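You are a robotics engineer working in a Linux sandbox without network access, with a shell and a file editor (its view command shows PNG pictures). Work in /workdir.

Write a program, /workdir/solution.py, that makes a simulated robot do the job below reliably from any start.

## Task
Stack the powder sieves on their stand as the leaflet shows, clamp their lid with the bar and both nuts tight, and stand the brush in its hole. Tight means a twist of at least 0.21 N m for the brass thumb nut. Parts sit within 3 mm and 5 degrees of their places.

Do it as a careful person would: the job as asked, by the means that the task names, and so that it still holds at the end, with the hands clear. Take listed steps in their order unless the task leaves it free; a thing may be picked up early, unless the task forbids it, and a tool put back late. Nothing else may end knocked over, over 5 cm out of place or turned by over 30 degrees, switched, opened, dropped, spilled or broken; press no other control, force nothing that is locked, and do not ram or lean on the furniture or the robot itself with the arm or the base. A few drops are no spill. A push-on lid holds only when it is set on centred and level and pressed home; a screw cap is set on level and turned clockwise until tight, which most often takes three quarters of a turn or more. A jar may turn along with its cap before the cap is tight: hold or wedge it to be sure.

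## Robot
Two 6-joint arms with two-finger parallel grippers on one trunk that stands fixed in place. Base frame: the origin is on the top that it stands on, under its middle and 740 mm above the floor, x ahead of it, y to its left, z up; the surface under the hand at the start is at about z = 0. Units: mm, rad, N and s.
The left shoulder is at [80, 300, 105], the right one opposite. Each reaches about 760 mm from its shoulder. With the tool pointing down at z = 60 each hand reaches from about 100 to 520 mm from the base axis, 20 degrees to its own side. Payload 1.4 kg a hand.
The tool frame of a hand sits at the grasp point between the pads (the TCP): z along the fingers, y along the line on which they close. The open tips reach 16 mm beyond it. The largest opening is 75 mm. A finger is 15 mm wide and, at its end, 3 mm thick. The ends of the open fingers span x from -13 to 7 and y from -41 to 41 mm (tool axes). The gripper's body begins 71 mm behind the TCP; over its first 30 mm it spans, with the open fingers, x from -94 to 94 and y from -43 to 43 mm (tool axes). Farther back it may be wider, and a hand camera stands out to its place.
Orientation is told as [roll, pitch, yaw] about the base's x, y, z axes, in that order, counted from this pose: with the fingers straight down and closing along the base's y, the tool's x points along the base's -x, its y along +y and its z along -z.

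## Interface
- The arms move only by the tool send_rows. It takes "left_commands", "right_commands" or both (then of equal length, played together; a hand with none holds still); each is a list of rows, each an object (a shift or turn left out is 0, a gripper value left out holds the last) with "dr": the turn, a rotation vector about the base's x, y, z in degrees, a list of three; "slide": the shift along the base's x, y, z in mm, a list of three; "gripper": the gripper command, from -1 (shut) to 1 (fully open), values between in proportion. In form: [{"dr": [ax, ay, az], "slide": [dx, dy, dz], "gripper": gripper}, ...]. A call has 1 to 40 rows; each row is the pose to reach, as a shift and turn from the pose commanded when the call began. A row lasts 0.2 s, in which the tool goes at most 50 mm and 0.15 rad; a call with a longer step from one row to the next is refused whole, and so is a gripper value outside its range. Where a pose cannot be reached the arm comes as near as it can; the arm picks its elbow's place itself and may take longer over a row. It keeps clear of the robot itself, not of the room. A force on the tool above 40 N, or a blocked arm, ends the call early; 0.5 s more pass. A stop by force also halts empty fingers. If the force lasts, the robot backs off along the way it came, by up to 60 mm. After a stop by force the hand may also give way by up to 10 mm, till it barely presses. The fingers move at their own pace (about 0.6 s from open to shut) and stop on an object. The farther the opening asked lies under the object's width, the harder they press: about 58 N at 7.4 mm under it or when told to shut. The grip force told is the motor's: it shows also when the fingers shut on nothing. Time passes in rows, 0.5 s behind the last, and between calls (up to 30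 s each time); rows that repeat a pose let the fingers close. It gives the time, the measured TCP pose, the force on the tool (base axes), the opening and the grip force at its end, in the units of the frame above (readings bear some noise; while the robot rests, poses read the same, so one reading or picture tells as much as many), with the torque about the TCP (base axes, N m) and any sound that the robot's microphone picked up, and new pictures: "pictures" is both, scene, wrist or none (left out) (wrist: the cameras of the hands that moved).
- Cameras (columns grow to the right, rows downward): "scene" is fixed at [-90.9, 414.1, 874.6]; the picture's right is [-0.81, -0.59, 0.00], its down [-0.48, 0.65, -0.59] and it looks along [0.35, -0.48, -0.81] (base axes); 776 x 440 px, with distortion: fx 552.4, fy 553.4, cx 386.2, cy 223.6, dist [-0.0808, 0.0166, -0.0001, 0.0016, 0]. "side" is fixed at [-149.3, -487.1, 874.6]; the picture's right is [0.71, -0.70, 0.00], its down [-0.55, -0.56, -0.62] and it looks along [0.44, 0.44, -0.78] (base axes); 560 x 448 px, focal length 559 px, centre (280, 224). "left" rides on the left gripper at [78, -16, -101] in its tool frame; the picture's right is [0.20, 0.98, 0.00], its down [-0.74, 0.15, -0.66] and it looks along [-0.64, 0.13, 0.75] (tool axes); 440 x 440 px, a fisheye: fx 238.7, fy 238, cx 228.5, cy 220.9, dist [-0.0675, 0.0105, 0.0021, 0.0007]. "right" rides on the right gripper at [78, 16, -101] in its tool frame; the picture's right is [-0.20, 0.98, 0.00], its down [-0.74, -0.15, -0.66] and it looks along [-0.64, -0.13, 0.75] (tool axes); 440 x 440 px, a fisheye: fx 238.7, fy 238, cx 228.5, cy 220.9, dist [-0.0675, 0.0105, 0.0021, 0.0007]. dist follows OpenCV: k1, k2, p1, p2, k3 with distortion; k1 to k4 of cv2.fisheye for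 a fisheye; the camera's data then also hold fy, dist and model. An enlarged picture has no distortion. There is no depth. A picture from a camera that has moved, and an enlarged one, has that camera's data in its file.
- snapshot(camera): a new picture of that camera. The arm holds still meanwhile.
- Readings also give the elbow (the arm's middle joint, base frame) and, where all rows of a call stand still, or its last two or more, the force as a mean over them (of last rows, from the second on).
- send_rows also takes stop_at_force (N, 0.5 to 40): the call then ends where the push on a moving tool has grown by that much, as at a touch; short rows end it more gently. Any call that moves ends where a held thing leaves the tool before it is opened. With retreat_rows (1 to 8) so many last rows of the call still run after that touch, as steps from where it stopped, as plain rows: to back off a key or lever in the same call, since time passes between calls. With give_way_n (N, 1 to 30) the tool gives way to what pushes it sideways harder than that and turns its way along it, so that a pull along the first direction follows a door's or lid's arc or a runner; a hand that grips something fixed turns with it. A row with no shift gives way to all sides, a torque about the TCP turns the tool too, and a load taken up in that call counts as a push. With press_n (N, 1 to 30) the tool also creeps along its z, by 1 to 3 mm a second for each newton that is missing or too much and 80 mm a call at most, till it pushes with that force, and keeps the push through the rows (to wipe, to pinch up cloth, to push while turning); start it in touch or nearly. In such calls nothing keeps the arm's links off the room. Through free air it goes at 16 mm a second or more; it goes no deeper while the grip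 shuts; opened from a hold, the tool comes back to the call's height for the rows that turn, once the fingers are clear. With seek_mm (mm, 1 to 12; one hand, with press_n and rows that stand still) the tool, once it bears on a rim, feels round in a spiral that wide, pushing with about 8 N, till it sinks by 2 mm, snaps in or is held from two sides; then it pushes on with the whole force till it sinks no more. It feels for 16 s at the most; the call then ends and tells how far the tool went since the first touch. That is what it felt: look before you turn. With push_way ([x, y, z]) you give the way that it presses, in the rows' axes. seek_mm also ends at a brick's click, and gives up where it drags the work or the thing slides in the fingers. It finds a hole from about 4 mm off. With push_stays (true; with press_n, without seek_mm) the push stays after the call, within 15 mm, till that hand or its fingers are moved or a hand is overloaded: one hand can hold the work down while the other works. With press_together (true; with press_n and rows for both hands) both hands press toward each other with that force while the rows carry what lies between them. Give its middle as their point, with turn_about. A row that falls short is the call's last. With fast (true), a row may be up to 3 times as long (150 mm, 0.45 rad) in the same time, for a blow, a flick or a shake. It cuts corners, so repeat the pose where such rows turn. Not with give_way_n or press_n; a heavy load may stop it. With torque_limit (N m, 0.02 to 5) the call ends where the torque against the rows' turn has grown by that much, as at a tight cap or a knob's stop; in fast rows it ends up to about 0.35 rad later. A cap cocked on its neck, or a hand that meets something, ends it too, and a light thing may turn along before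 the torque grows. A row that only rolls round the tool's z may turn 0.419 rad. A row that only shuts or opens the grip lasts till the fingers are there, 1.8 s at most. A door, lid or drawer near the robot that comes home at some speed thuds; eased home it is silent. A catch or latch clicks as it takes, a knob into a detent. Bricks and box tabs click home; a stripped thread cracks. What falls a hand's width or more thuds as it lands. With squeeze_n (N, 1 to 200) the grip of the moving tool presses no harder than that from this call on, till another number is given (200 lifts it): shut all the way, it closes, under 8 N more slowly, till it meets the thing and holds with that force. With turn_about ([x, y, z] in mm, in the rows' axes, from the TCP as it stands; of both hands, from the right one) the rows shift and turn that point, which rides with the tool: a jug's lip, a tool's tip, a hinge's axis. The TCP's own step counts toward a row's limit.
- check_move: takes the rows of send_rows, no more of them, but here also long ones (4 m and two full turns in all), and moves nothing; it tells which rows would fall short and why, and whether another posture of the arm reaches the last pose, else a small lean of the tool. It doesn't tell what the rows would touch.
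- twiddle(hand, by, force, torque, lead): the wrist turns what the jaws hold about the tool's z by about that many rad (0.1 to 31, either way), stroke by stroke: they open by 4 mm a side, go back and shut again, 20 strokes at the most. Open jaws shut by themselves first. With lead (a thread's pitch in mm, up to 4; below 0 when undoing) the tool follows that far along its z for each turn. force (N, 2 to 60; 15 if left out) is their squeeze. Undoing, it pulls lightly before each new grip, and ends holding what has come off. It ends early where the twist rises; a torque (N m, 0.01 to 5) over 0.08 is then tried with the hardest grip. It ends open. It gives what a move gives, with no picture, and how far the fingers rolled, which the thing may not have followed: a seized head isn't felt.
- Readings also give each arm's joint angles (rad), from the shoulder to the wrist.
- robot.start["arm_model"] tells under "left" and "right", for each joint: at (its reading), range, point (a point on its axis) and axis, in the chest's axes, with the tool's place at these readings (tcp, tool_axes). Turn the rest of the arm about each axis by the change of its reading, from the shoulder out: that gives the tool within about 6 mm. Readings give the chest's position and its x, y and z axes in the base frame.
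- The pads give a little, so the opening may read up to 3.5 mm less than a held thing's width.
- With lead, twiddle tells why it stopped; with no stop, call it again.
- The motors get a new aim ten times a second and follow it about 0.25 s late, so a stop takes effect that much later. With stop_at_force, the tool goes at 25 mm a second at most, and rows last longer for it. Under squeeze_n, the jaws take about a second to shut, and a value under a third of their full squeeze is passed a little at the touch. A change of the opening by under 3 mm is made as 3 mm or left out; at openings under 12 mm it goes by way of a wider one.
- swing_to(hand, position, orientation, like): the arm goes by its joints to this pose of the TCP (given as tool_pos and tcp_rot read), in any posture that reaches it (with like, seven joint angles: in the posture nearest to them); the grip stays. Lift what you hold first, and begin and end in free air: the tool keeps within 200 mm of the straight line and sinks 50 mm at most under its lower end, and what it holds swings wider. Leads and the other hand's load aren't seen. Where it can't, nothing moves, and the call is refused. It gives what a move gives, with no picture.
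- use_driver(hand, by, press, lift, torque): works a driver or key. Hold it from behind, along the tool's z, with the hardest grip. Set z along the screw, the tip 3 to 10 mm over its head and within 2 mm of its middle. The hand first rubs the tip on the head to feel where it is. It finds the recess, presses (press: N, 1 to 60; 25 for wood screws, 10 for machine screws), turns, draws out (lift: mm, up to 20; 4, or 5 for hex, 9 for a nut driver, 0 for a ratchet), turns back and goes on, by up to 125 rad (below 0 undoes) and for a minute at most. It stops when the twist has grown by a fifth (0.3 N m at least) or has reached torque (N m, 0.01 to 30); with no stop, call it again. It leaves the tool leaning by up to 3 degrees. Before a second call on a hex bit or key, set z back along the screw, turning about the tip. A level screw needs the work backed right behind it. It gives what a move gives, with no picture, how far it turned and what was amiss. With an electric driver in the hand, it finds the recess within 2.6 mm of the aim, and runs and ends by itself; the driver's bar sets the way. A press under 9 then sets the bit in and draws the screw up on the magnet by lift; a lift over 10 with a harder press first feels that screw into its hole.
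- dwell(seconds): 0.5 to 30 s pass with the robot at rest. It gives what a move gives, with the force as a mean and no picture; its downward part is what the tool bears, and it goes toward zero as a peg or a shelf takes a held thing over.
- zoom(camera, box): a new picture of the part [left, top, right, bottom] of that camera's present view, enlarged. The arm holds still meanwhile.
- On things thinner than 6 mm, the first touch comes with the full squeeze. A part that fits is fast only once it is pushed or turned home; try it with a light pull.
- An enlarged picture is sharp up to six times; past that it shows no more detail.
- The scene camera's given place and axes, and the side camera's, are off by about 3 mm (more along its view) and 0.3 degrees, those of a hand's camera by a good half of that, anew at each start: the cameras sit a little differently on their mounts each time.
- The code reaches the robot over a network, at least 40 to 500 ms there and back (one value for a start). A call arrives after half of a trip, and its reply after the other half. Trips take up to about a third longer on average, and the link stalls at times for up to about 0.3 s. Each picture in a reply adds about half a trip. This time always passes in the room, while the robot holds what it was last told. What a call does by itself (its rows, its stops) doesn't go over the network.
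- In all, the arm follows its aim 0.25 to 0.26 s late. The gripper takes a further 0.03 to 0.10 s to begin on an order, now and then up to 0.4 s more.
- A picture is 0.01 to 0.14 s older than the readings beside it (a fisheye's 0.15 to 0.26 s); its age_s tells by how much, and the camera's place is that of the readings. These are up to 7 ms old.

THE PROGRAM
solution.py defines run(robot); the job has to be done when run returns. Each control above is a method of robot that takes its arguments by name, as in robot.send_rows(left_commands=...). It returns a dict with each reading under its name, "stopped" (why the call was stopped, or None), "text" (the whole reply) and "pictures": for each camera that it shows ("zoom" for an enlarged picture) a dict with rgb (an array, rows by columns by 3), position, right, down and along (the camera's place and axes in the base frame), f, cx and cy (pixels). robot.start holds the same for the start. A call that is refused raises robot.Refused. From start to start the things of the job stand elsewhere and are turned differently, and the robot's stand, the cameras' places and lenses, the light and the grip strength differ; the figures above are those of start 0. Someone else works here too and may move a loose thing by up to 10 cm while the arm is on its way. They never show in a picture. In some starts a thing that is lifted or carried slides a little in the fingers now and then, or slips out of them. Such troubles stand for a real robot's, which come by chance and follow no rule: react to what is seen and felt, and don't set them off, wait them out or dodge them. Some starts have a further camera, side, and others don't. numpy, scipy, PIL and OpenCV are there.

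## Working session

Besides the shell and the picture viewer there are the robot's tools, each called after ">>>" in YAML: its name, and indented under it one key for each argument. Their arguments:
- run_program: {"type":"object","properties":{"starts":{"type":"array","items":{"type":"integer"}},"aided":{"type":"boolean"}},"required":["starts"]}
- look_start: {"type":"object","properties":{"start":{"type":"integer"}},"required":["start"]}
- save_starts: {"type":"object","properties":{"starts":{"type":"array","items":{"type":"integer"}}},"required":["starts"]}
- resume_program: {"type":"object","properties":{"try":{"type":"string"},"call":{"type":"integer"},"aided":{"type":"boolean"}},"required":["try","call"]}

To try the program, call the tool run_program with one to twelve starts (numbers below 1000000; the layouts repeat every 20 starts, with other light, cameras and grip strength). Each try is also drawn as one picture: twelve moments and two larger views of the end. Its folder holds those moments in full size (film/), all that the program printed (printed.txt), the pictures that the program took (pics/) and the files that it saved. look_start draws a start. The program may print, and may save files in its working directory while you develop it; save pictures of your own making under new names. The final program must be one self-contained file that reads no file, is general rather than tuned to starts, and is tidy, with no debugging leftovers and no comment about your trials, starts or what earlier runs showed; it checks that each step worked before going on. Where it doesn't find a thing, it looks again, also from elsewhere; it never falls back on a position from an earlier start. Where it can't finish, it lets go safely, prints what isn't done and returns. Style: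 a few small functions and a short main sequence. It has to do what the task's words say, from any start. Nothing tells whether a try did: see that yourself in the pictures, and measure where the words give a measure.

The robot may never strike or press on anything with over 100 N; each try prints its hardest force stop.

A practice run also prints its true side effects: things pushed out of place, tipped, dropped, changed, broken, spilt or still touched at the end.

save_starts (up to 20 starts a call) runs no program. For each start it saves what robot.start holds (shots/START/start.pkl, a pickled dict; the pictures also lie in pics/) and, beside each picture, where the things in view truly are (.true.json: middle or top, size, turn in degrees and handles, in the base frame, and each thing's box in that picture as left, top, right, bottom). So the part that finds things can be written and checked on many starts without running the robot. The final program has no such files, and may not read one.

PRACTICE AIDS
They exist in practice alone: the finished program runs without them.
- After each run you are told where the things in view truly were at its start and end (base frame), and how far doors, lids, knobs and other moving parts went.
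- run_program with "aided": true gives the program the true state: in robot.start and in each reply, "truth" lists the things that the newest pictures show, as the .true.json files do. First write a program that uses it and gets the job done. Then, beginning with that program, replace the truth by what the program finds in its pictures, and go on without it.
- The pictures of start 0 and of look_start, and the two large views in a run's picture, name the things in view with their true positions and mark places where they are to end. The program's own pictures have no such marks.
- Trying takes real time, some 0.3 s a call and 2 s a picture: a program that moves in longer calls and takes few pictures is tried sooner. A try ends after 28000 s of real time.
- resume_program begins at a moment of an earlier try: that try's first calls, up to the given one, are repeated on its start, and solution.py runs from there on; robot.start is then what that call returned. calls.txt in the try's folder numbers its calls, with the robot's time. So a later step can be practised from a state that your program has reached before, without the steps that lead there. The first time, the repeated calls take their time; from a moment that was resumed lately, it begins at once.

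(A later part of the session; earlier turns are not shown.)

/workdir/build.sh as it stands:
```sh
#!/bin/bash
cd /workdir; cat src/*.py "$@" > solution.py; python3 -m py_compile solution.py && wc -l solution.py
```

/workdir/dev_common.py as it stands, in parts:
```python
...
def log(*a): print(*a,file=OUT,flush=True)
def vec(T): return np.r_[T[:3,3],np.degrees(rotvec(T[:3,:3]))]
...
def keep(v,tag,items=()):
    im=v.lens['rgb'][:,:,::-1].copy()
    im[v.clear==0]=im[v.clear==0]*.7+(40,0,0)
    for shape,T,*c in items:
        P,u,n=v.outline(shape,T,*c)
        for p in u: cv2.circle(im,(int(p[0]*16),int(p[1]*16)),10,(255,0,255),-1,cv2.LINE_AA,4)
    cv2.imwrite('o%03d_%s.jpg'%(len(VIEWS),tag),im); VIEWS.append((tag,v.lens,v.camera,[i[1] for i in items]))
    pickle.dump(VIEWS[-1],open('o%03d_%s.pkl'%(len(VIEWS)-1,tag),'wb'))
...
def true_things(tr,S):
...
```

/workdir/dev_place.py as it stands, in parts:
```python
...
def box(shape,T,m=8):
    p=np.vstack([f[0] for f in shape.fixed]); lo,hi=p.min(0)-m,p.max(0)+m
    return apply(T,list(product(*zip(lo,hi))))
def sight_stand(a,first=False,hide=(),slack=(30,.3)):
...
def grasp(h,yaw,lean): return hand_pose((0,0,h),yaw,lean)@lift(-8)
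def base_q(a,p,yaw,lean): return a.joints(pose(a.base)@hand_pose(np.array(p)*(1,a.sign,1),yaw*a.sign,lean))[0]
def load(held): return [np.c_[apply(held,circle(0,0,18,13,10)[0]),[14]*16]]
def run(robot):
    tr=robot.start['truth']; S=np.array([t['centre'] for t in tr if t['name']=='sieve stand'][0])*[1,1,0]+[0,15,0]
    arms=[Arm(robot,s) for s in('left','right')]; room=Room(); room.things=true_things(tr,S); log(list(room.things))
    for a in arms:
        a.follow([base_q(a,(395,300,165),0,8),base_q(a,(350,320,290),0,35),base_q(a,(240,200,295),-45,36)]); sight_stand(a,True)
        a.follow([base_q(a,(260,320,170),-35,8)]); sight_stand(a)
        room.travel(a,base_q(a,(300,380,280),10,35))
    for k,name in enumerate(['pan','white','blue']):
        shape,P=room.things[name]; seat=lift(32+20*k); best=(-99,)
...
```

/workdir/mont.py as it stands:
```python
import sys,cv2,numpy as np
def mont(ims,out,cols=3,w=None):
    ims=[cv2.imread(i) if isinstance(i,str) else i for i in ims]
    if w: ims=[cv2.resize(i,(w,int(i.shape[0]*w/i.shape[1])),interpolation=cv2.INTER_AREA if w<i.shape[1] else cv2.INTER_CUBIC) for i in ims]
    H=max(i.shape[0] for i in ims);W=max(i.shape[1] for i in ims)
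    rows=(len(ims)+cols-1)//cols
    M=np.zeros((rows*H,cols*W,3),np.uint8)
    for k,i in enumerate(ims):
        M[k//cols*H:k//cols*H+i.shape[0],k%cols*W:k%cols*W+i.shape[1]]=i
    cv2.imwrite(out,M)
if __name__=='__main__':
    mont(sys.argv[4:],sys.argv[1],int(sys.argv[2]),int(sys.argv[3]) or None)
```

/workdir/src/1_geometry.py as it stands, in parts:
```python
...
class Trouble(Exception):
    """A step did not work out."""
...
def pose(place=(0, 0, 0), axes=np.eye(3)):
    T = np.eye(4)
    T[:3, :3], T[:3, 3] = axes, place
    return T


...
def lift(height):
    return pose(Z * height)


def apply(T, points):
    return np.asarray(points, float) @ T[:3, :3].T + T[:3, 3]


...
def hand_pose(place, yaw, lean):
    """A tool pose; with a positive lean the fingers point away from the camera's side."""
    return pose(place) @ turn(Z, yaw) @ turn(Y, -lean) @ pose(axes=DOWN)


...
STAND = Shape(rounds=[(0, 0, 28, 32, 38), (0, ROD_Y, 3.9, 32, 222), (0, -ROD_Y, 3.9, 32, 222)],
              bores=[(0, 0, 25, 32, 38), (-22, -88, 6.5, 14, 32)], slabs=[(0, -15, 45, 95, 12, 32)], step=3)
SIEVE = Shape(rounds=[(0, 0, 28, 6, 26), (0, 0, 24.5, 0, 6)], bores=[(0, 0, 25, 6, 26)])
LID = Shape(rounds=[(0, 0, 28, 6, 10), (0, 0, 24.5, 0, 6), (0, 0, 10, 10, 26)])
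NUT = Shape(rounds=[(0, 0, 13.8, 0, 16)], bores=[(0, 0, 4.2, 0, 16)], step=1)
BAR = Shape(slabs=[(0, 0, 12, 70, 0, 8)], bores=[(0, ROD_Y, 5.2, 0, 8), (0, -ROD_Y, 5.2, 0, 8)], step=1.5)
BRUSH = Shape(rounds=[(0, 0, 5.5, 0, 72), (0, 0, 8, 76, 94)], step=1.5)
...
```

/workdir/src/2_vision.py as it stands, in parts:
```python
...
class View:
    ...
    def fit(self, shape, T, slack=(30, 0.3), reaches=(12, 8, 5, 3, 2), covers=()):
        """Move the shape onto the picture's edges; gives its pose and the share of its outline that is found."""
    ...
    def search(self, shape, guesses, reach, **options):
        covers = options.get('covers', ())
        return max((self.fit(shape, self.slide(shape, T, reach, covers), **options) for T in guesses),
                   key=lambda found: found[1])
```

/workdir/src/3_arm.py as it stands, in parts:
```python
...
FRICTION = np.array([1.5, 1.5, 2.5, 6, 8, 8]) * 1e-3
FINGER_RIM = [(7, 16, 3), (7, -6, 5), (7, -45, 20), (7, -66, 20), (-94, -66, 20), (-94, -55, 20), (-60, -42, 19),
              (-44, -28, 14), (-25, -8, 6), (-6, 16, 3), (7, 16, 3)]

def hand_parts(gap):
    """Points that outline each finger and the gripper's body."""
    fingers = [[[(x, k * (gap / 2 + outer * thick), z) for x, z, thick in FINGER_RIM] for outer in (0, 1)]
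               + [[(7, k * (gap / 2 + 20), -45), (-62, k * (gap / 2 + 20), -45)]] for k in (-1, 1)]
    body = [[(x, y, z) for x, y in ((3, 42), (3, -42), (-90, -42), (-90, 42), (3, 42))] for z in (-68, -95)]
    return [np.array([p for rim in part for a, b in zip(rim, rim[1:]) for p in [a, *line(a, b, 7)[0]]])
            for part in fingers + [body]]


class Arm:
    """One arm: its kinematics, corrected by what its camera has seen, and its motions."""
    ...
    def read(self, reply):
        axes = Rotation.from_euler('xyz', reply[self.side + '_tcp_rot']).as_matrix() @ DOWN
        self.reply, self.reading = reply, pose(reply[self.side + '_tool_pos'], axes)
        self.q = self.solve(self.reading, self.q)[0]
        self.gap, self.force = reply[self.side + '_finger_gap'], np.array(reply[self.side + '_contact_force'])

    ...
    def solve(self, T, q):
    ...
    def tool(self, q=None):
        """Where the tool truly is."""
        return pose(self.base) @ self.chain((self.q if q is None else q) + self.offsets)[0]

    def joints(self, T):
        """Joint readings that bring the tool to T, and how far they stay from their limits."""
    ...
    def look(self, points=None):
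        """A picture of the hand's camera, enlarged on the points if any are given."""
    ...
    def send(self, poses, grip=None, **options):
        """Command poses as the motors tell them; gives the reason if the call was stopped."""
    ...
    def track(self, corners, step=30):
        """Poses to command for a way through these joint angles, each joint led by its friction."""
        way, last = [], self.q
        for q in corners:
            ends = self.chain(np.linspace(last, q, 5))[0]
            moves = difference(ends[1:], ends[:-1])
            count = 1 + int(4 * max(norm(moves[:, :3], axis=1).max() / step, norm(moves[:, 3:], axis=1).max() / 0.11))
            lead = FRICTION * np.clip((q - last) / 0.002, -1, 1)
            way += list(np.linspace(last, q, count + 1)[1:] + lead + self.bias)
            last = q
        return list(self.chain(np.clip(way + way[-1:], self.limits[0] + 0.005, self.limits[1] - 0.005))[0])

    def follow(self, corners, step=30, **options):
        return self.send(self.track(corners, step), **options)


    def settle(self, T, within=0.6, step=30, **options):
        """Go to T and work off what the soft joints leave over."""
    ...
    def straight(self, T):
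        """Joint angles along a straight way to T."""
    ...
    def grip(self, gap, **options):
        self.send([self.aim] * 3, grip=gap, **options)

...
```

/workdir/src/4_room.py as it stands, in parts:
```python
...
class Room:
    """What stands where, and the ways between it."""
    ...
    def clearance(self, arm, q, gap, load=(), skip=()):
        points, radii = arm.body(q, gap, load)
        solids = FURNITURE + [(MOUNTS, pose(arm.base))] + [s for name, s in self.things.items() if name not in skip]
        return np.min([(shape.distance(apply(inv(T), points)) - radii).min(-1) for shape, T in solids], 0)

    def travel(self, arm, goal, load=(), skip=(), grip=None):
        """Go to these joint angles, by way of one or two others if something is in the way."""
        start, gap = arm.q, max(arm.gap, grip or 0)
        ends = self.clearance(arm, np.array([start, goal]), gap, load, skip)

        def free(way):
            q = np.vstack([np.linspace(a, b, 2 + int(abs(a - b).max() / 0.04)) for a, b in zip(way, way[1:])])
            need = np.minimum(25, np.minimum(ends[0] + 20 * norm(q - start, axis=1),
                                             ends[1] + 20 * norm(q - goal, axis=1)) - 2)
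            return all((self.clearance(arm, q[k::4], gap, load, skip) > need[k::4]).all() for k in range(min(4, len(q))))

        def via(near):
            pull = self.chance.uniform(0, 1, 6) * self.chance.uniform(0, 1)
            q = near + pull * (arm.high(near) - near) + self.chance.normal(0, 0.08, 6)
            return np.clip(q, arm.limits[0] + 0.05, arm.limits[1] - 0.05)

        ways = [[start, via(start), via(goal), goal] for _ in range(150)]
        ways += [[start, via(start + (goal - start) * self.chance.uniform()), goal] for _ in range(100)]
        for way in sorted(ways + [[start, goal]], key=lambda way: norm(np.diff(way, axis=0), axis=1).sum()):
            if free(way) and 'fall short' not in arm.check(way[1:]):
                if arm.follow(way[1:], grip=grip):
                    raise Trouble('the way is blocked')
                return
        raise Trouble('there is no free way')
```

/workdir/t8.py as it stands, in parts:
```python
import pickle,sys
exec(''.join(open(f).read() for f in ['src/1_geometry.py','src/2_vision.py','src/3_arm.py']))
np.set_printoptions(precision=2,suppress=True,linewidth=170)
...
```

View /workdir/v/a.png

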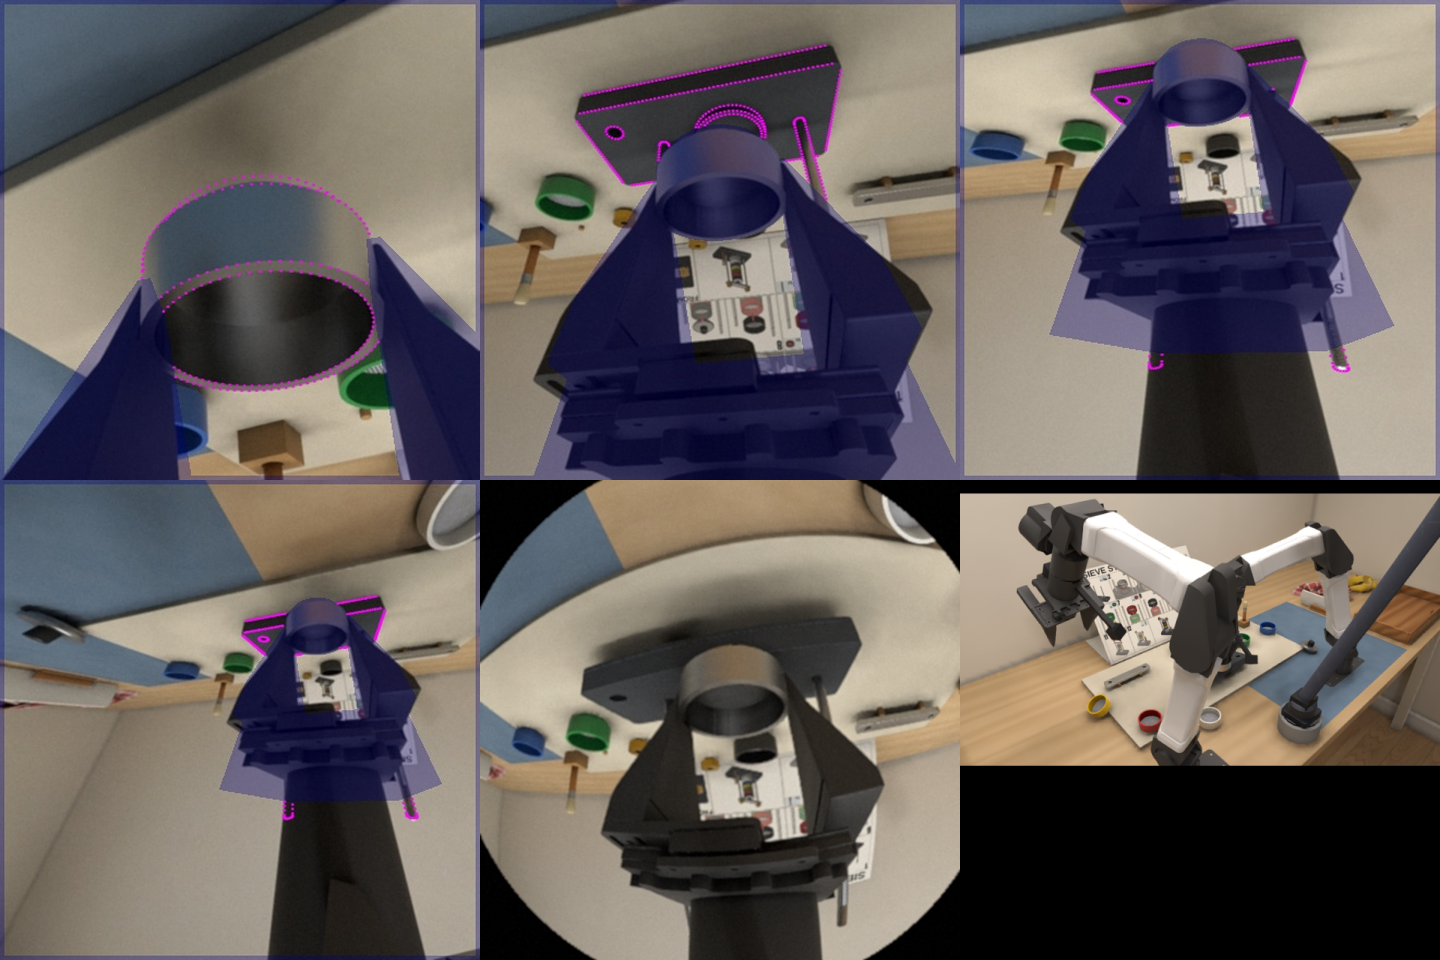

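```bash
cd /workdir
python3 - <<'E'
s=open('dev_place.py').read()
a=s.index('def run(')
open('dev_util.py','w').write(s[:a]+'''
def begin(robot):
    tr=robot.start['truth']; S=np.array([t['centre'] for t in tr if t['name']=='sieve stand'][0])*[1,1,0]+[0,15,0]
    arms=[Arm(robot,s) for s in('left','right')]; room=Room(); room.things=true_things(tr,S); log(list(room.things))
    for a in arms:
        a.follow([base_q(a,(395,300,165),0,8),base_q(a,(350,320,290),0,35),base_q(a,(240,200,295),-45,36)]); sight_stand(a,True)
        a.follow([base_q(a,(260,320,170),-35,8)]); sight_stand(a)
        room.travel(a,base_q(a,(300,380,280),10,35))
    return S,arms,room
def truly(robot,name):
    r=robot.snapshot(camera='scene')
    return [(t['centre'],t['tilt'],t['yaw']) for t in r['truth'] if name in t['name']]
def best_pick(room,a,name,G):
    (q,m),(q2,m2)=a.joints(G),a.joints(lift(40)@G)
    c=np.minimum(room.clearance(a,q,50,skip=[name]),room.clearance(a,q2,50))
    merit=np.minimum(np.minimum(m,m2)*60,c); i=merit.argmax(); return i,q2[i],merit[i]
''')
E
cat > dev_exp.py <<'E'
def run(robot):
    S,arms,room=begin(robot); a=arms[1]
    name='green'; shape,P=room.things[name]
    for mode,lean in (('in',22),('in',5),('wall',5),('wall',22)):
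        rel=[grasp(19,y,lean)@pose((-1,0 if mode=='in' else 26.5,0)) for y in range(-180,180,15)]
        i,q2,m=best_pick(room,a,name,P@np.array(rel)); rel=rel[i]; log(mode,lean,i,m)
        room.travel(a,q2,grip=26 if mode=='in' else 20)
        for h in (50,28):
            a.settle(lift(h)@P@rel,1.0)
            z=a.look(box(shape,P,15)); P,s=z.search(shape,[P],40,slack=(15,.05)); keep(z,name,[(shape,P)]); log(' see',vec(P),'%.2f'%s)
        a.settle(P@rel,1.0,step=8)
        for g in ((40,46,52,75) if mode=='in' else (0,)):
            a.grip(g); log(' gap',g,a.gap,a.force,a.reply[a.side+'_grasp_force'],a.reply['stopped'])
        held=inv(a.tool())@P; T0=a.tool()
        for d in (30,60):
            a.follow(a.straight(lift(d)@T0),15)
            z=a.look(box(shape,a.tool()@held,6)); z.clear[4:-4,4:-4]=1; H,s=z.search(shape,[a.tool()@held],30,slack=(4,.1)); keep(z,'held',[(shape,H)]); log(' held',vec(inv(held)@inv(a.tool())@H),'%.2f'%s,a.gap,truly(robot,name))
        a.follow(a.straight(lift(1)@T0),10); a.grip(26 if mode=='in' else 20); a.follow(a.straight(lift(50)@T0),15); log(truly(robot,name))
    room.travel(a,base_q(a,(300,380,280),10,35)); a=arms[0]
    room.travel(a,a.joints(lift(120)@pose((-60,0,0))@grasp(16,0,20))[0]); St=sight_stand(a)
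    for g in (40,46,50,53,56):
        room.travel(a,a.joints(pose((-90,0,57))@grasp(16,0,20))[0],grip=g)
        for _ in range(2):
            St=sight_stand(a,slack=(4,.01)); a.settle(St@pose((-85,0,57))@grasp(16,0,20),.5,step=10)
        a.follow(a.straight(St@pose((-50,0,57))@grasp(16,0,20)),5); log('pass',g,a.gap,vec(inv(St)@a.tool()),a.force,truly(robot,'stand'))
        a.follow(a.straight(St@pose((-90,0,57))@grasp(16,0,20)),5)
E
./build.sh dev_common.py dev_util.py dev_exp.py
```

```text
582 solution.py
```

>>> run_program:
  starts: [2]
  aided: true

```text
start 2: the program crashed; ended at 162 s after 125 calls; force stops 0; side effects: ss base is still touched; picture: runs/010_start2/film.png
truly, at the start (base frame, mm): steel sieve pan middle [208.0, -171.0, 25.0], turned 29.0 degrees; white powder sieve middle [155.0, 148.0, 13.0], turned 101.0 degrees; blue powder sieve middle [335.0, -288.0, 25.0], turned -66.0 degrees; yellow powder sieve middle [361.0, 337.0, 21.0], turned -82.0 degrees; green powder sieve middle [340.0, -160.0, 25.0], turned -90.0 degrees; red powder sieve middle [230.0, 269.0, 25.0], turned 81.0 degrees; black powder sieve middle [441.0, 20.0, 25.0], turned 86.0 degrees; sieve lid middle [181.0, -320.0, 20.0], turned -70.0 degrees; clamp bar middle [420.0, 220.0, 28.0], turned -90.0 degrees; sieve brush middle [420.0, -258.0, 61.0], turned -90.0 degrees; brass thumb nut middle [402.0, -124.0, 20.0], turned 89.0 degrees; brass thumb nut middle [493.0, -53.0, 20.0], turned -63.0 degrees; cream work board middle [350.0, 10.0, 17.0], turned -90.0 degrees; sieve stand middle [280.0, 10.0, 117.0], turned -90.0 degrees; divider middle [315.0, -600.0, 34.0], turned 0.0 degrees; slotted block middle [315.0, -600.0, 10.0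], turned 0.0 degrees
truly, at the end (base frame, mm): steel sieve pan middle [208.0, -171.0, 25.0], turned 29.0 degrees; white powder sieve middle [155.0, 148.0, 13.0], turned 101.0 degrees; blue powder sieve middle [335.0, -288.0, 25.0], turned -66.0 degrees; yellow powder sieve middle [361.0, 337.0, 21.0], turned -82.0 degrees; green powder sieve middle [354.0, -161.0, 25.0], turned -72.0 degrees; red powder sieve middle [230.0, 269.0, 25.0], turned 81.0 degrees; black powder sieve middle [441.0, 20.0, 25.0], turned 86.0 degrees; sieve lid middle [181.0, -320.0, 20.0], turned -70.0 degrees; clamp bar middle [420.0, 220.0, 28.0], turned -90.0 degrees; sieve brush middle [420.0, -258.0, 61.0], turned -90.0 degrees; brass thumb nut middle [402.0, -124.0, 20.0], turned 89.0 degrees; brass thumb nut middle [493.0, -53.0, 20.0], turned -63.0 degrees; sieve stand middle [272.0, 12.0, 118.0], turned -85.0 degrees; cream work board middle [350.0, 10.0, 17.0], turned -90.0 degrees; divider middle [315.0, -600.0, 34.0], turned 0.0 degrees; slotted block middle [315.0, -600.0, 10.0], turned 0.0 degrees
Traceback (most recent call last):
  File "solution.py", line 578, in run
    room.travel(a,a.joints(pose((-90,0,57))@grasp(16,0,20))[0],grip=g)
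    ~~~~~~~~~~~^^^^^^^^^^^^^^^^^^^^^^^^^^^^^^^^^^^^^^^^^^^^^^^^^^^^^^^
  File "solution.py", line 489, in travel
    if arm.follow(way[1:], grip=grip):
       ~~~~~~~~~~^^^^^^^^^^^^^^^^^^^^
  File "solution.py", line 399, in follow
    return self.send(self.track(corners, step), **options)
           ~~~~~~~~~^^^^^^^^^^^^^^^^^^^^^^^^^^^^^^^^^^^^^^
  File "solution.py", line 380, in send
    self.read(self.robot.send_rows(**{self.side + '_commands': rows}, **options))
              ~~~~~~~~~~~~~~~~~~~~^^^^^^^^^^^^^^^^^^^^^^^^^^^^^^^^^^^^^^^^^^^^^^
Refused: row 1 steps farther than a row can; nothing moved
```

```bash
cd /workdir && R=runs/010_start2; tail -n +6 $R/log.txt | cut -c1-200;  python3 mont.py v/a.png 4 400 $(ls $R/o*held.jpg | sed -n '2p;4p;6p;8p') $(ls $R/o*stand.jpg | tail -4)
```

```text
in 22 11 9.334889602970286
 see [  61.56 -184.61   11.64    0.11   -0.53    0.11] 0.79
 see [  61.76 -185.11   10.91    0.03   -0.43   -0.05] 0.76
 gap 40 35.2 [1.6 1.5 3.8] 0.0 None
 gap 46 35.7 [2.7 2.  1.8] 0.1 None
 gap 52 35.9 [-3.4 -1.2 -0.1] 0.1 None
 gap 75 36.0 [-1.5  0.8  1.5] 0.1 None
 held [ 1.41 -0.53  0.91 -0.07  1.63 -0.09] 0.56 36.0 [([341.0, -160.0, 55.0], 1, -93.0)]
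 held [ 1.47 -0.65  0.82 -0.2   1.67 -0.09] 0.54 36.0 [([343.0, -160.0, 84.0], 1, -93.0)]
[([342.0, -160.0, 25.0], 0, -93.0)]
in 5 12 9.363388477922623
 see [  62.13 -185.32   11.73    0.35   -0.15   -0.11] 0.74
 see [  62.72 -184.89   10.92    0.45   -0.29   -0.07] 0.72
 gap 40 34.9 [0.1 0.5 5.8] 0.1 None
 gap 46 35.9 [0.3 0.4 2.1] 0.0 None
 gap 52 36.0 [-0.1 -0.8  2.3] 0.0 None
 gap 75 36.4 [ 0.2 -0.1  4.2] 0.0 None
 held [ 2.23 -0.41  1.48  1.32  2.72 -0.24] 0.63 36.4 [([345.0, -161.0, 53.0], 3, -94.0)]
 held [ 2.17 -0.41  1.48  1.29  2.74 -0.08] 0.67 36.4 [([344.0, -161.0, 83.0], 3, -94.0)]
[([345.0, -160.0, 25.0], 0, -93.0)]
wall 5 11 9.399994816331699
 see [  66.07 -185.17   11.66    0.19   -0.34    0.21] 0.74
 see [  67.13 -185.94   10.13    0.03   -0.39    0.17] 0.71
 gap 0 4.2 [1.7 1.1 4. ] 60.1 None
 held [ 5.45 -1.33  2.   -1.54  0.21  0.93] 0.55 4.2 [([352.0, -162.0, 53.0], 2, -77.0)]
 held [ 5.49 -1.47  1.9  -1.71  0.26  0.99] 0.57 4.2 [([353.0, -162.0, 84.0], 2, -77.0)]
[([352.0, -162.0, 25.0], 0, -79.0)]
wall 22 12 7.448818714407
 see [  74.56 -187.06   11.83    0.29   -0.56    0.23] 0.74
 see [  74.51 -186.93   12.02    0.11   -0.63    0.18] 0.74
 gap 0 3.2 [-1.5 -2.6  0.7] 59.5 None
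 held [ 2.79  1.51  2.74 -2.6   0.82  1.31] 0.55 3.2 [([355.0, -160.0, 57.0], 3, -72.0)]
 held [ 2.97  1.36  2.66 -2.73  0.78  1.3 ] 0.52 3.2 [([355.0, -160.0, 87.0], 3, -72.0)]
[([354.0, -161.0, 25.0], 0, -72.0)]
stand left [-10.63  -1.05   3.54  -1.29   0.49   4.42] 0.73 0.78
```

View /workdir/v/a.png

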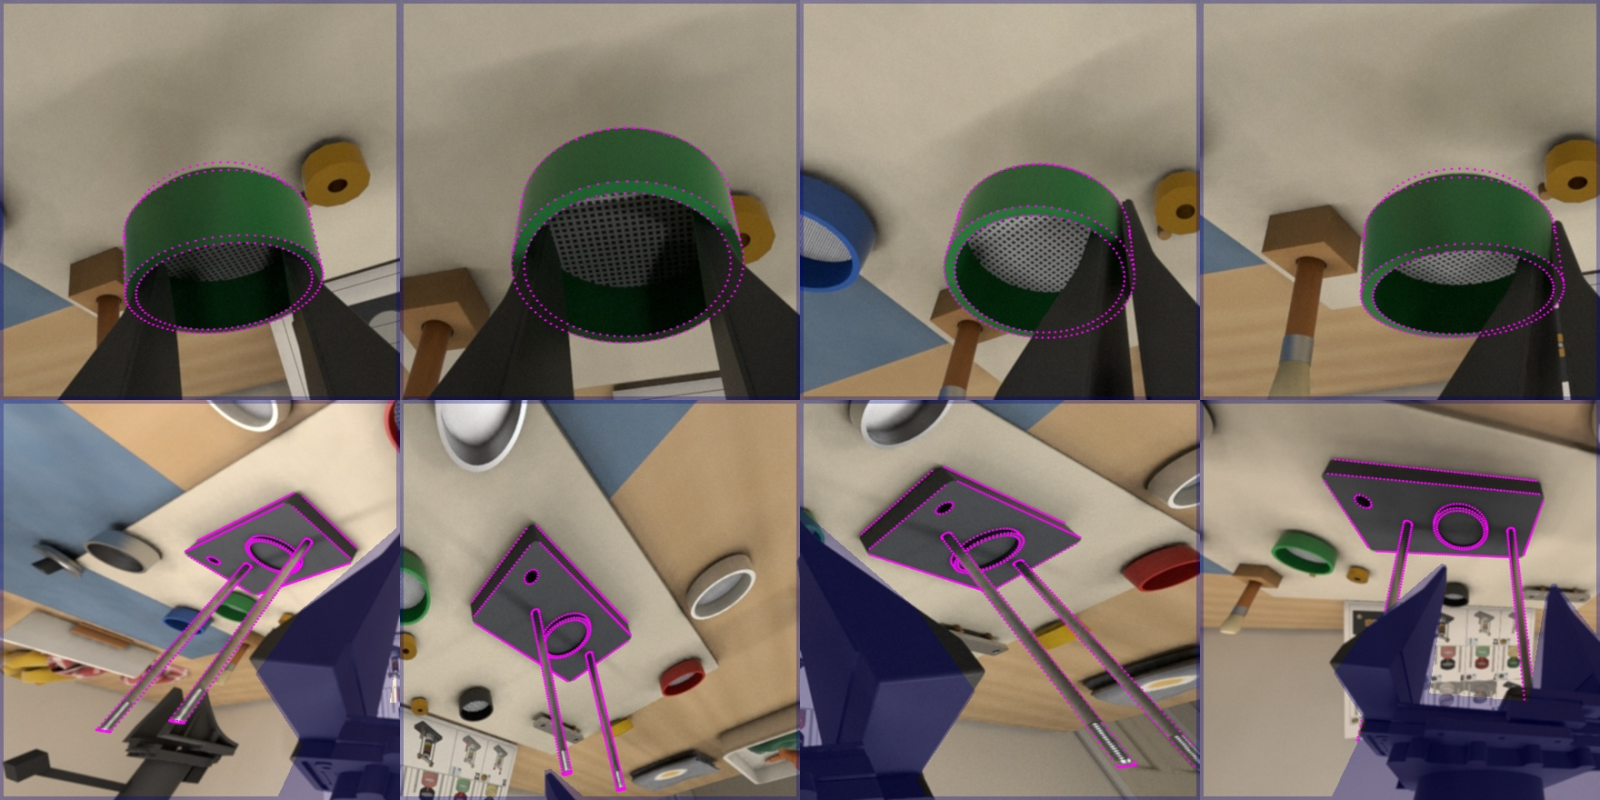

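```bash
cd /workdir
python3 - <<'E'
s=open('src/3_arm.py').read()
a=s.index('FINGER_RIM'); b=s.index('def hand_parts')
s=s[:a]+'''FINGER_RIM = [(7, 16, 3), (7, -6, 5), (7, -52, 24), (7, -66, 24), (-94, -66, 24), (-94, -55, 24), (-60, -42, 19),
              (-44, -28, 14), (-25, -8, 6), (-6, 16, 3), (7, 16, 3)]


'''+s[b:]
s=s.replace("[[(7, k * (gap / 2 + 20), -45), (-62, k * (gap / 2 + 20), -45)]]","[[(7, k * (gap / 2 + 24), -53), (-90, k * (gap / 2 + 24), -53)]]")
s=s.replace("way, last = [], self.q\n","way, last = [], self.q\n        lag = self.solve(self.aim, self.q)[0] - self.q\n        if abs(lag).max() > 0.03:\n            way += list(self.q + np.linspace(lag, 0 * lag, 2 + int(abs(lag).max() / 0.04))[1:])\n")
open('src/3_arm.py','w').write(s)
s=open('src/4_room.py').read()
s=s.replace("""load, skip)

        def free""","""load, skip)
        if ends[1] < 0:
            raise Trouble('there is no room for the hand')

        def free""")
open('src/4_room.py','w').write(s)
E
cat > dev_exp.py <<'E'
def save(S,arms,room,tag,robot):
    pickle.dump((S,[{k:v for k,v in a.__dict__.items() if k!='robot'} for a in arms],{n:T for n,(s,T) in room.things.items()}),open('state_%s.pkl'%tag,'wb')); log('SAVED',tag,robot.dwell(seconds=.5)['clock'])
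def rel_for(name,y,lean):
    return hand_pose((0,0,20),y,lean)@pose((-1,0,-9)) if name=='lid' else hand_pose((0,0,26),y,lean)@pose((3,0,-1.5))
def run(robot):
    S,arms,room=begin(robot)
    for k,name in enumerate(['pan','white','blue','yellow','green','red','black','lid']):
        shape,P=room.things[name]; seat=lift(32+20*k); best=(-99,); wide,tight=(45,0) if name=='lid' else (24,75)
        for a in arms:
            for lean in (10,20,25,30,35):
                ok=a.joints([pose((x,0,z))@seat@rel_for(name,0,lean) for x,z in((0,0),(0,20),(-80,20))])[1].min()
                if ok<.02: continue
                i,q2,m=best_pick(room,a,name,np.array([P@rel_for(name,y,lean) for y in range(-180,180,15)])); mm=min(m,10)+min(ok,.2)*20-abs(lean-20)*.1
                if mm>best[0]: best=(mm,a,lean,-180+15*i,q2,m,ok)
        _,a,lean,yaw,q2,*_=best; log(name,a.side,best[2:]); rel=rel_for(name,yaw,lean)
        room.travel(a,q2,grip=wide)
        for h in (45,25):
            a.settle(lift(h)@P@rel,1.0)
            z=a.look(box(shape,P,15)); P,s=z.search(shape,[P],40,slack=(15,.15)); keep(z,name,[(shape,P)]); log(' see',vec(P),'%.2f'%s)
        a.settle(P@lift(20)@rel,1.0); a.settle(P@rel,1.0,step=8); a.grip(tight); log(' gap',a.gap); held=inv(a.tool())@P
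        a.follow(a.straight(lift(40)@a.tool()),15); del room.things[name]
        def measure(held):
            z=a.look(box(shape,a.tool()@held,6)); H,s=z.search(shape,[a.tool()@held],20,slack=(4,.05)); keep(z,'held',[(shape,H)]); log(' held',vec(inv(a.tool()@held)@H),'%.2f'%s); return inv(a.tool())@H
        held=measure(held)
        def hand(T):
            up=held[:3,2]; A=hand_pose((0,0,0),0,np.degrees(np.arctan2(-up[0],-up[2])))
            return T@pose(-(A@held)[:3,3])@A
        log(' level',vec(hand(pose())@held))
        def cloud(): return [apply(a.tool()@held,np.vstack([f[0] for f in shape.fixed]))]
        room.travel(a,a.joints(hand(pose((-80,0,max(110,32+20*k+20)))))[0],load(held)); St=sight_stand(a,hide=cloud())
        room.travel(a,a.joints(hand(St@pose((-80,0,20))@seat))[0],load(held))
        for x in(-80,0):
            St=sight_stand(a,hide=cloud(),slack=(4,.01)); a.follow(a.straight(hand(St@pose((x,0,20))@seat)),10); a.settle(hand(St@pose((x,0,20))@seat),.7,step=10); log(' at',x,a.force,a.bias*1000)
        St=sight_stand(a,hide=cloud(),slack=(4,.01)); held=measure(held)
        a.settle(hand(St@lift(9)@seat),.4,step=6); log(' above',vec(inv(St@seat)@a.tool()@held),a.force)
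        r=a.follow(a.straight(hand(St@lift(-1.5)@seat)),2); log(' down',r,vec(inv(St@seat)@a.tool()@held),a.force,truly(robot,name))
        if (inv(St@seat)@a.tool()@held)[2,3]>2:
            r=a.send([a.aim]*3,press_n=3,seek_mm=3,push_way=[0,0,-1]); log(' seek',r,vec(inv(St@seat)@a.tool()@held),a.force,a.reply['text'][-400:])
        keep(a.look(box(shape,St@seat,25)),'placed',[(shape,St@seat)])
        a.grip(wide if name!='lid' else 32)
        a.follow(a.straight(lift(22)@a.tool()),8); a.follow(a.straight(pose((-80,0,0))@a.tool()),15); room.things[name]=(shape,seat); St=sight_stand(a,slack=(4,.02))
        z=a.look(box(shape,St@seat,15)); H,s=z.fit(shape,St@seat,slack=(4,.05)); keep(z,'after',[(shape,H)]); log(' after',vec(inv(St)@H),s,truly(robot,name),truly(robot,'stand'))
        room.travel(a,base_q(a,(300,380,280),10,35)); save(S,arms,room,name,robot)
E
./build.sh dev_common.py dev_util.py dev_exp.py
```

```text
604 solution.py
```

>>> run_program:
  starts: [2]
  aided: true

```text
start 2: the program crashed; ended at 488 s after 598 calls; force stops 0; side effects: none; picture: runs/011_start2/film.png
truly, at the start (base frame, mm): steel sieve pan middle [208.0, -171.0, 25.0], turned 29.0 degrees; white powder sieve middle [155.0, 148.0, 13.0], turned 101.0 degrees; blue powder sieve middle [335.0, -288.0, 25.0], turned -66.0 degrees; yellow powder sieve middle [361.0, 337.0, 21.0], turned -82.0 degrees; green powder sieve middle [340.0, -160.0, 25.0], turned -90.0 degrees; red powder sieve middle [230.0, 269.0, 25.0], turned 81.0 degrees; black powder sieve middle [441.0, 20.0, 25.0], turned 86.0 degrees; sieve lid middle [181.0, -320.0, 20.0], turned -70.0 degrees; clamp bar middle [420.0, 220.0, 28.0], turned -90.0 degrees; sieve brush middle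 [420.0, -258.0, 61.0], turned -90.0 degrees; brass thumb nut middle [402.0, -124.0, 20.0], turned 89.0 degrees; brass thumb nut middle [493.0, -53.0, 20.0], turned -63.0 degrees; cream work board middle [350.0, 10.0, 17.0], turned -90.0 degrees; sieve stand middle [280.0, 10.0, 117.0], turned -90.0 degrees; divider middle [315.0, -600.0, 34.0], turned 0.0 degrees; slotted block middle [315.0, -600.0, 10.0], turned 0.0 degrees
truly, at the end (base frame, mm): steel sieve pan middle [280.0, 25.0, 47.0], turned 44.0 degrees; white powder sieve middle [280.0, 25.0, 67.0], turned 121.0 degrees; blue powder sieve middle [281.0, 25.0, 87.0], turned -29.0 degrees; yellow powder sieve middle [280.0, 25.0, 107.0], turned -145.0 degrees; green powder sieve middle [280.0, 25.0, 127.0], turned -74.0 degrees; red powder sieve middle [280.0, 26.0, 147.0], turned 34.0 degrees; black powder sieve middle [279.0, 26.0, 167.0], turned 118.0 degrees; sieve lid middle [181.0, -320.0, 20.0], turned -70.0 degrees; clamp bar middle [420.0, 220.0, 28.0], turned -90.0 degrees; sieve brush middle [420.0, -258.0, 61.0], turned -90.0 degrees; brass thumb nut middle [402.0, -124.0, 20.0], turned 89.0 degrees; brass thumb nut middle [493.0, -53.0, 20.0], turned -63.0 degrees; divider middle [315.0, -600.0, 34.0], turned 0.0 degrees; slotted block middle [315.0, -600.0, 10.0], turned 0.0 degrees; sieve stand middle [280.0, 10.0, 117.0], turned -90.0 degrees
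Traceback (most recent call last):
  File "solution.py", line 577, in run
    room.travel(a,q2,grip=wide)
    ~~~~~~~~~~~^^^^^^^^^^^^^^^^
  File "solution.py", line 497, in travel
    raise Trouble('there is no free way')
<run_path>.Trouble: there is no free way
```

```bash
cd /workdir && R=runs/011_start2; grep -v '^stand\|^left\|^right\|^chest' $R/log.txt | cut -c1-230 | tail -n +2 | awk 'NR<30 || /down|seek|after|above|^[a-z]/'; grep -B1 -A1 -m1 'seek' $R/log.txt | cut -c1-300;  python3 mont.py v/a.png 4 400 $(ls $R/o*placed.jpg | sed -n '1p;4p;7p') $(ls $R/o*after.jpg | sed -n '1p;2p;7p') $(ls $R/o*stand.jpg | tail -2)
```

```text
pan right (10, np.int64(-15), array([ 0.66, -0.28,  2.22,  1.1 ,  1.73,  0.94]), np.float64(9.983805804653798), np.float64(0.3584873497683223))
 see [ -71.01 -194.66   11.68    0.46   -0.34   -0.24] 0.72
 see [ -71.26 -194.8    11.61    0.58   -0.1    -0.94] 0.70
 gap 33.8
 held [ 0.46 -0.23  0.3   0.94 -0.16 -0.12] 0.80
 level [ 0.    0.    0.    0.79 -0.1  15.02]
 at -80 [1.1 1.8 0.2] [-2.17  0.28 -1.42 -3.16 -1.86 -3.27]
 at 0 [1.8 3.3 0.7] [-2.17  0.28 -1.42 -3.16 -1.86 -3.27]
 held [ 0.35 -0.34 -0.52 -0.2   0.26 -0.1 ] 0.76
 above [-0.04  0.17  8.67  0.58 -0.14 14.93] [ 0.9  2.  -1.7]
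 down None [ 0.66 -0.38  1.45  0.49 -0.01 14.85] [-0.5 -0.5  1.4] [([281.0, 25.0, 48.0], 1, 44.0)]
 after [-4.69  0.37 35.54  0.3   0.81  0.01] 0.7384307697099807 [([281.0, 25.0, 47.0], 0, 44.0)] [([280.0, 10.0, 117.0], 0, -90.0)]
SAVED pan 83.5
white left (10, np.int64(-15), array([ 1.01, -0.36,  2.32,  1.02,  1.68,  0.81]), np.float64(9.983805804653793), np.float64(0.40813369948813993))
 see [-126.24  123.45    0.25   -0.67    0.79   -0.02] 0.84
 see [-125.03  123.33    0.48   -0.53    0.62   -0.07] 0.82
 gap 35.5
 held [-0.49 -0.05  0.31  1.79  0.96 -0.22] 0.74
 level [ 0.    0.    0.    1.61 -0.21 14.95]
 at -80 [ 2.1 -1.4 -0.3] [ 1.29 -2.8   0.95 -4.37  2.4   2.72]
 at 0 [ 2.2 -2.4  1.3] [ 1.45 -3.58  6.92 -5.26  2.68  3.57]
 held [-0.21 -0.23 -0.43 -0.28  0.5  -0.02] 0.79
 above [ 0.09 -0.08  8.62  1.18 -0.28 14.91] [ 3.6 -3.3  0.5]
 down None [-0.2  -0.59  1.7   0.67 -0.31 14.99] [-1.1  0.7 10.9] [([281.0, 24.0, 67.0], 1, 118.0)]
 after [-2.51 -0.85 54.41 -0.03  0.21 -0.01] 0.6748381571950928 [([280.0, 24.0, 67.0], 0, 120.0)] [([280.0, 10.0, 117.0], 0, -90.0)]
SAVED white 141.3
blue right (20, np.int64(-30), array([ 0.09, -0.09,  2.08,  0.86,  1.78,  0.61]), np.float64(8.95425556534775), np.float64(0.3161371688921062))
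 see [  50.38 -317.09    8.69   -0.51    0.62   -2.17] 0.81
 see [  51.1  -316.79    8.15   -0.61    0.41   -2.72] 0.78
 above [-0.67  0.62  9.22  0.7  -0.19 30.31] [-0.8 -2.1 -3.5]
 down None [ 0.28 -1.77  1.23  0.7  -0.2  30.25] [-0.7  4.1 10.5] [([280.0, 24.0, 87.0], 1, -33.0)]
 after [ 1.22 -0.62 72.32 -0.15  0.13  0.  ] 0.749746038731397 [([281.0, 24.0, 87.0], 0, -28.0)] [([280.0, 10.0, 117.0], 0, -90.0)]
yellow left (20, np.int64(60), array([-0.34,  0.1 ,  1.93,  0.94,  1.39,  0.83]), np.float64(11.89107899891097), np.float64(0.3186800626204509))
 above [ -0.81   0.24   8.42  -1.99  -1.11 -60.1 ] [ 2.7 -2.8  1.6]
 down None [ -1.02   1.52   0.94  -1.79  -1.2  -60.07] [ 0.9 -2.6  8.3] [([280.0, 28.0, 108.0], 2, -145.0)]
 after [ 0.18 -0.8  92.7   0.11 -0.21 -0.  ] 0.7542979227670397 [([280.0, 25.0, 107.0], 0, -145.0)] [([280.0, 10.0, 117.0], 0, -90.0)]
green left (25, np.int64(-15), array([1.07, 1.06, 0.4 , 1.33, 1.86, 0.83]), np.float64(8.632354470561612), np.float64(0.2663396835529934))
 above [-0.36 -0.2   8.85  0.2   0.11 13.99] [ 1.4 -3.   2.2]
 down None [ 0.61 -0.34  0.52  0.09  0.06 14.06] [ 0.3 -2.3  8.6] [([281.0, 25.0, 127.0], 0, -74.0)]
 after [  2.1   -0.94 112.25   0.    -0.26  -0.  ] 0.6779143327874594 [([281.0, 25.0, 127.0], 0, -74.0)] [([280.0, 10.0, 117.0], 0, -90.0)]
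red left (20, np.int64(45), array([ 0.27, -0.51,  2.36,  1.08,  1.85,  1.1 ]), np.float64(8.954255565347768), np.float64(0.15300809227198875))
 above [  0.58  -0.6    8.01  -0.94  -0.33 -44.81] [-0.3 -0.4  0.8]
 down None [ -0.46   1.02   1.01  -0.55  -0.14 -44.82] [ 1.9 -3.7  6.2] [([279.0, 26.0, 147.0], 1, 34.0)]
 after [ -1.01   0.67 132.47   0.08  -0.15  -0.  ] 0.7021841022850114 [([280.0, 26.0, 147.0], 0, 34.0)] [([280.0, 10.0, 117.0], 0, -90.0)]
black left (20, np.int64(-30), array([0.63, 0.61, 1.2 , 0.95, 1.59, 0.18]), np.float64(8.954255565347722), np.float64(0.06782247210076786))
 above [ 0.25 -0.29  9.84 -0.76  0.01 29.89] [ 1.9 -1.6  1.9]
 down None [-1.01  0.88  0.39 -0.45  0.19 29.93] [ 0.7 -1.2  5.4] [([280.0, 27.0, 167.0], 1, 118.0)]
 after [ -0.99   1.49 152.07   0.07  -0.49  -0.01] 0.7327941803684429 [([279.0, 26.0, 167.0], 0, 118.0)] [([280.0, 10.0, 117.0], 0, -90.0)]
lid left (35, np.int64(-180), array([ 1.3 ,  1.21,  0.33,  1.51,  1.04, -1.75]), np.float64(-60.0), np.float64(0.05638667876238923))
```

View /workdir/v/a.png

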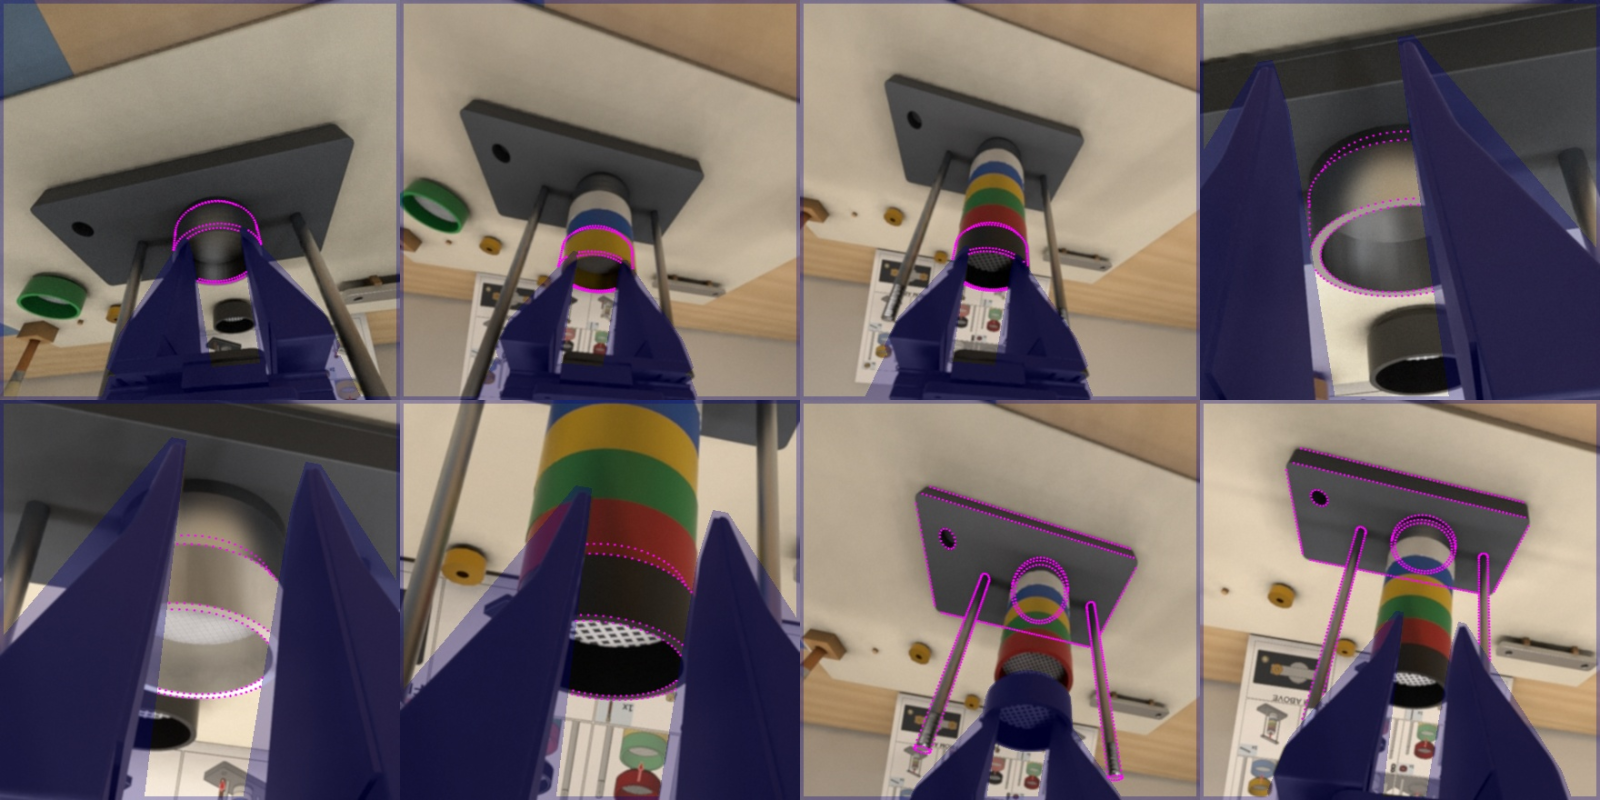

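```bash
cd /workdir
grep SAVED runs/011_start2/log.txt | tail -1; tail -3 runs/011_start2/calls.txt; grep -n dwell runs/011_start2/calls.txt | tail -1
cat >> dev_util.py <<'E'
SHAPE={'lid':LID,'bar':BAR,'brush':BRUSH,'nut1':NUT,'nut2':NUT}
def save(S,arms,room,tag,robot):
    pickle.dump((S,[{k:v for k,v in a.__dict__.items() if k!='robot'} for a in arms],{n:T for n,(s,T) in room.things.items()}),open('state_%s.pkl'%tag,'wb')); log('SAVED',tag,robot.dwell(seconds=.5)['clock'])
def restore(robot,path):
    S,ds,things=pickle.load(open('/workdir/runs/'+path,'rb')); arms=[]
    for d in ds:
        a=Arm.__new__(Arm); a.__dict__.update(d); a.robot=robot; arms.append(a)
    room=Room(); room.things={n:(SHAPE.get(n,SIEVE),T) for n,T in things.items()}
    return S,arms,room
def view_pose(room,a,name,h,dist,leans):
    shape,P=room.things[name]; c=apply(P,(0,0,h))
    G=np.array([hand_pose(c,y,l)@pose((-d,0,-e)) for y in range(-180,180,15) for l in leans for d,e in dist])
    q,m=a.joints(G); cl=room.clearance(a,q,75); merit=np.minimum(m*100,np.minimum(cl,25)); i=merit.argmax(); return q[i],merit[i]
E
cat > dev_exp.py <<'E'
def run(robot):
    S,arms,room=restore(robot,'011_start2/state_black.pkl')
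    for name,a,h in (('lid',arms[1],13),('nut1',arms[1],8),('brush',arms[1],60),('bar',arms[0],4)):
        shape,P=room.things[name]
        for leans,dist in (((0,10),[(20,50)] if name!='brush' else [(10,90)]),((35,40),[(20,50),(10,70)] if name!='brush' else [(0,70),(20,90)])):
            q,m=view_pose(room,a,name,h,dist,leans); log(name,q,m)
            if m<5: continue
            room.travel(a,q,grip=75)
            z=a.look(box(shape,P,12)); P2,s=z.search(shape,[P],60,slack=(15,.1)); keep(z,name,[(shape,P2)]); log(' see',vec(P2),'%.2f'%s,'truth',vec(P))
        room.travel(a,base_q(a,(300,380,280),10,35))
E
./build.sh dev_common.py dev_util.py dev_exp.py
```

```text
SAVED black 467.0
596 487.6 s check_move
597 487.7 s check_move
598 487.9 s check_move
430:430 467.0 s dwell
584 solution.py
```

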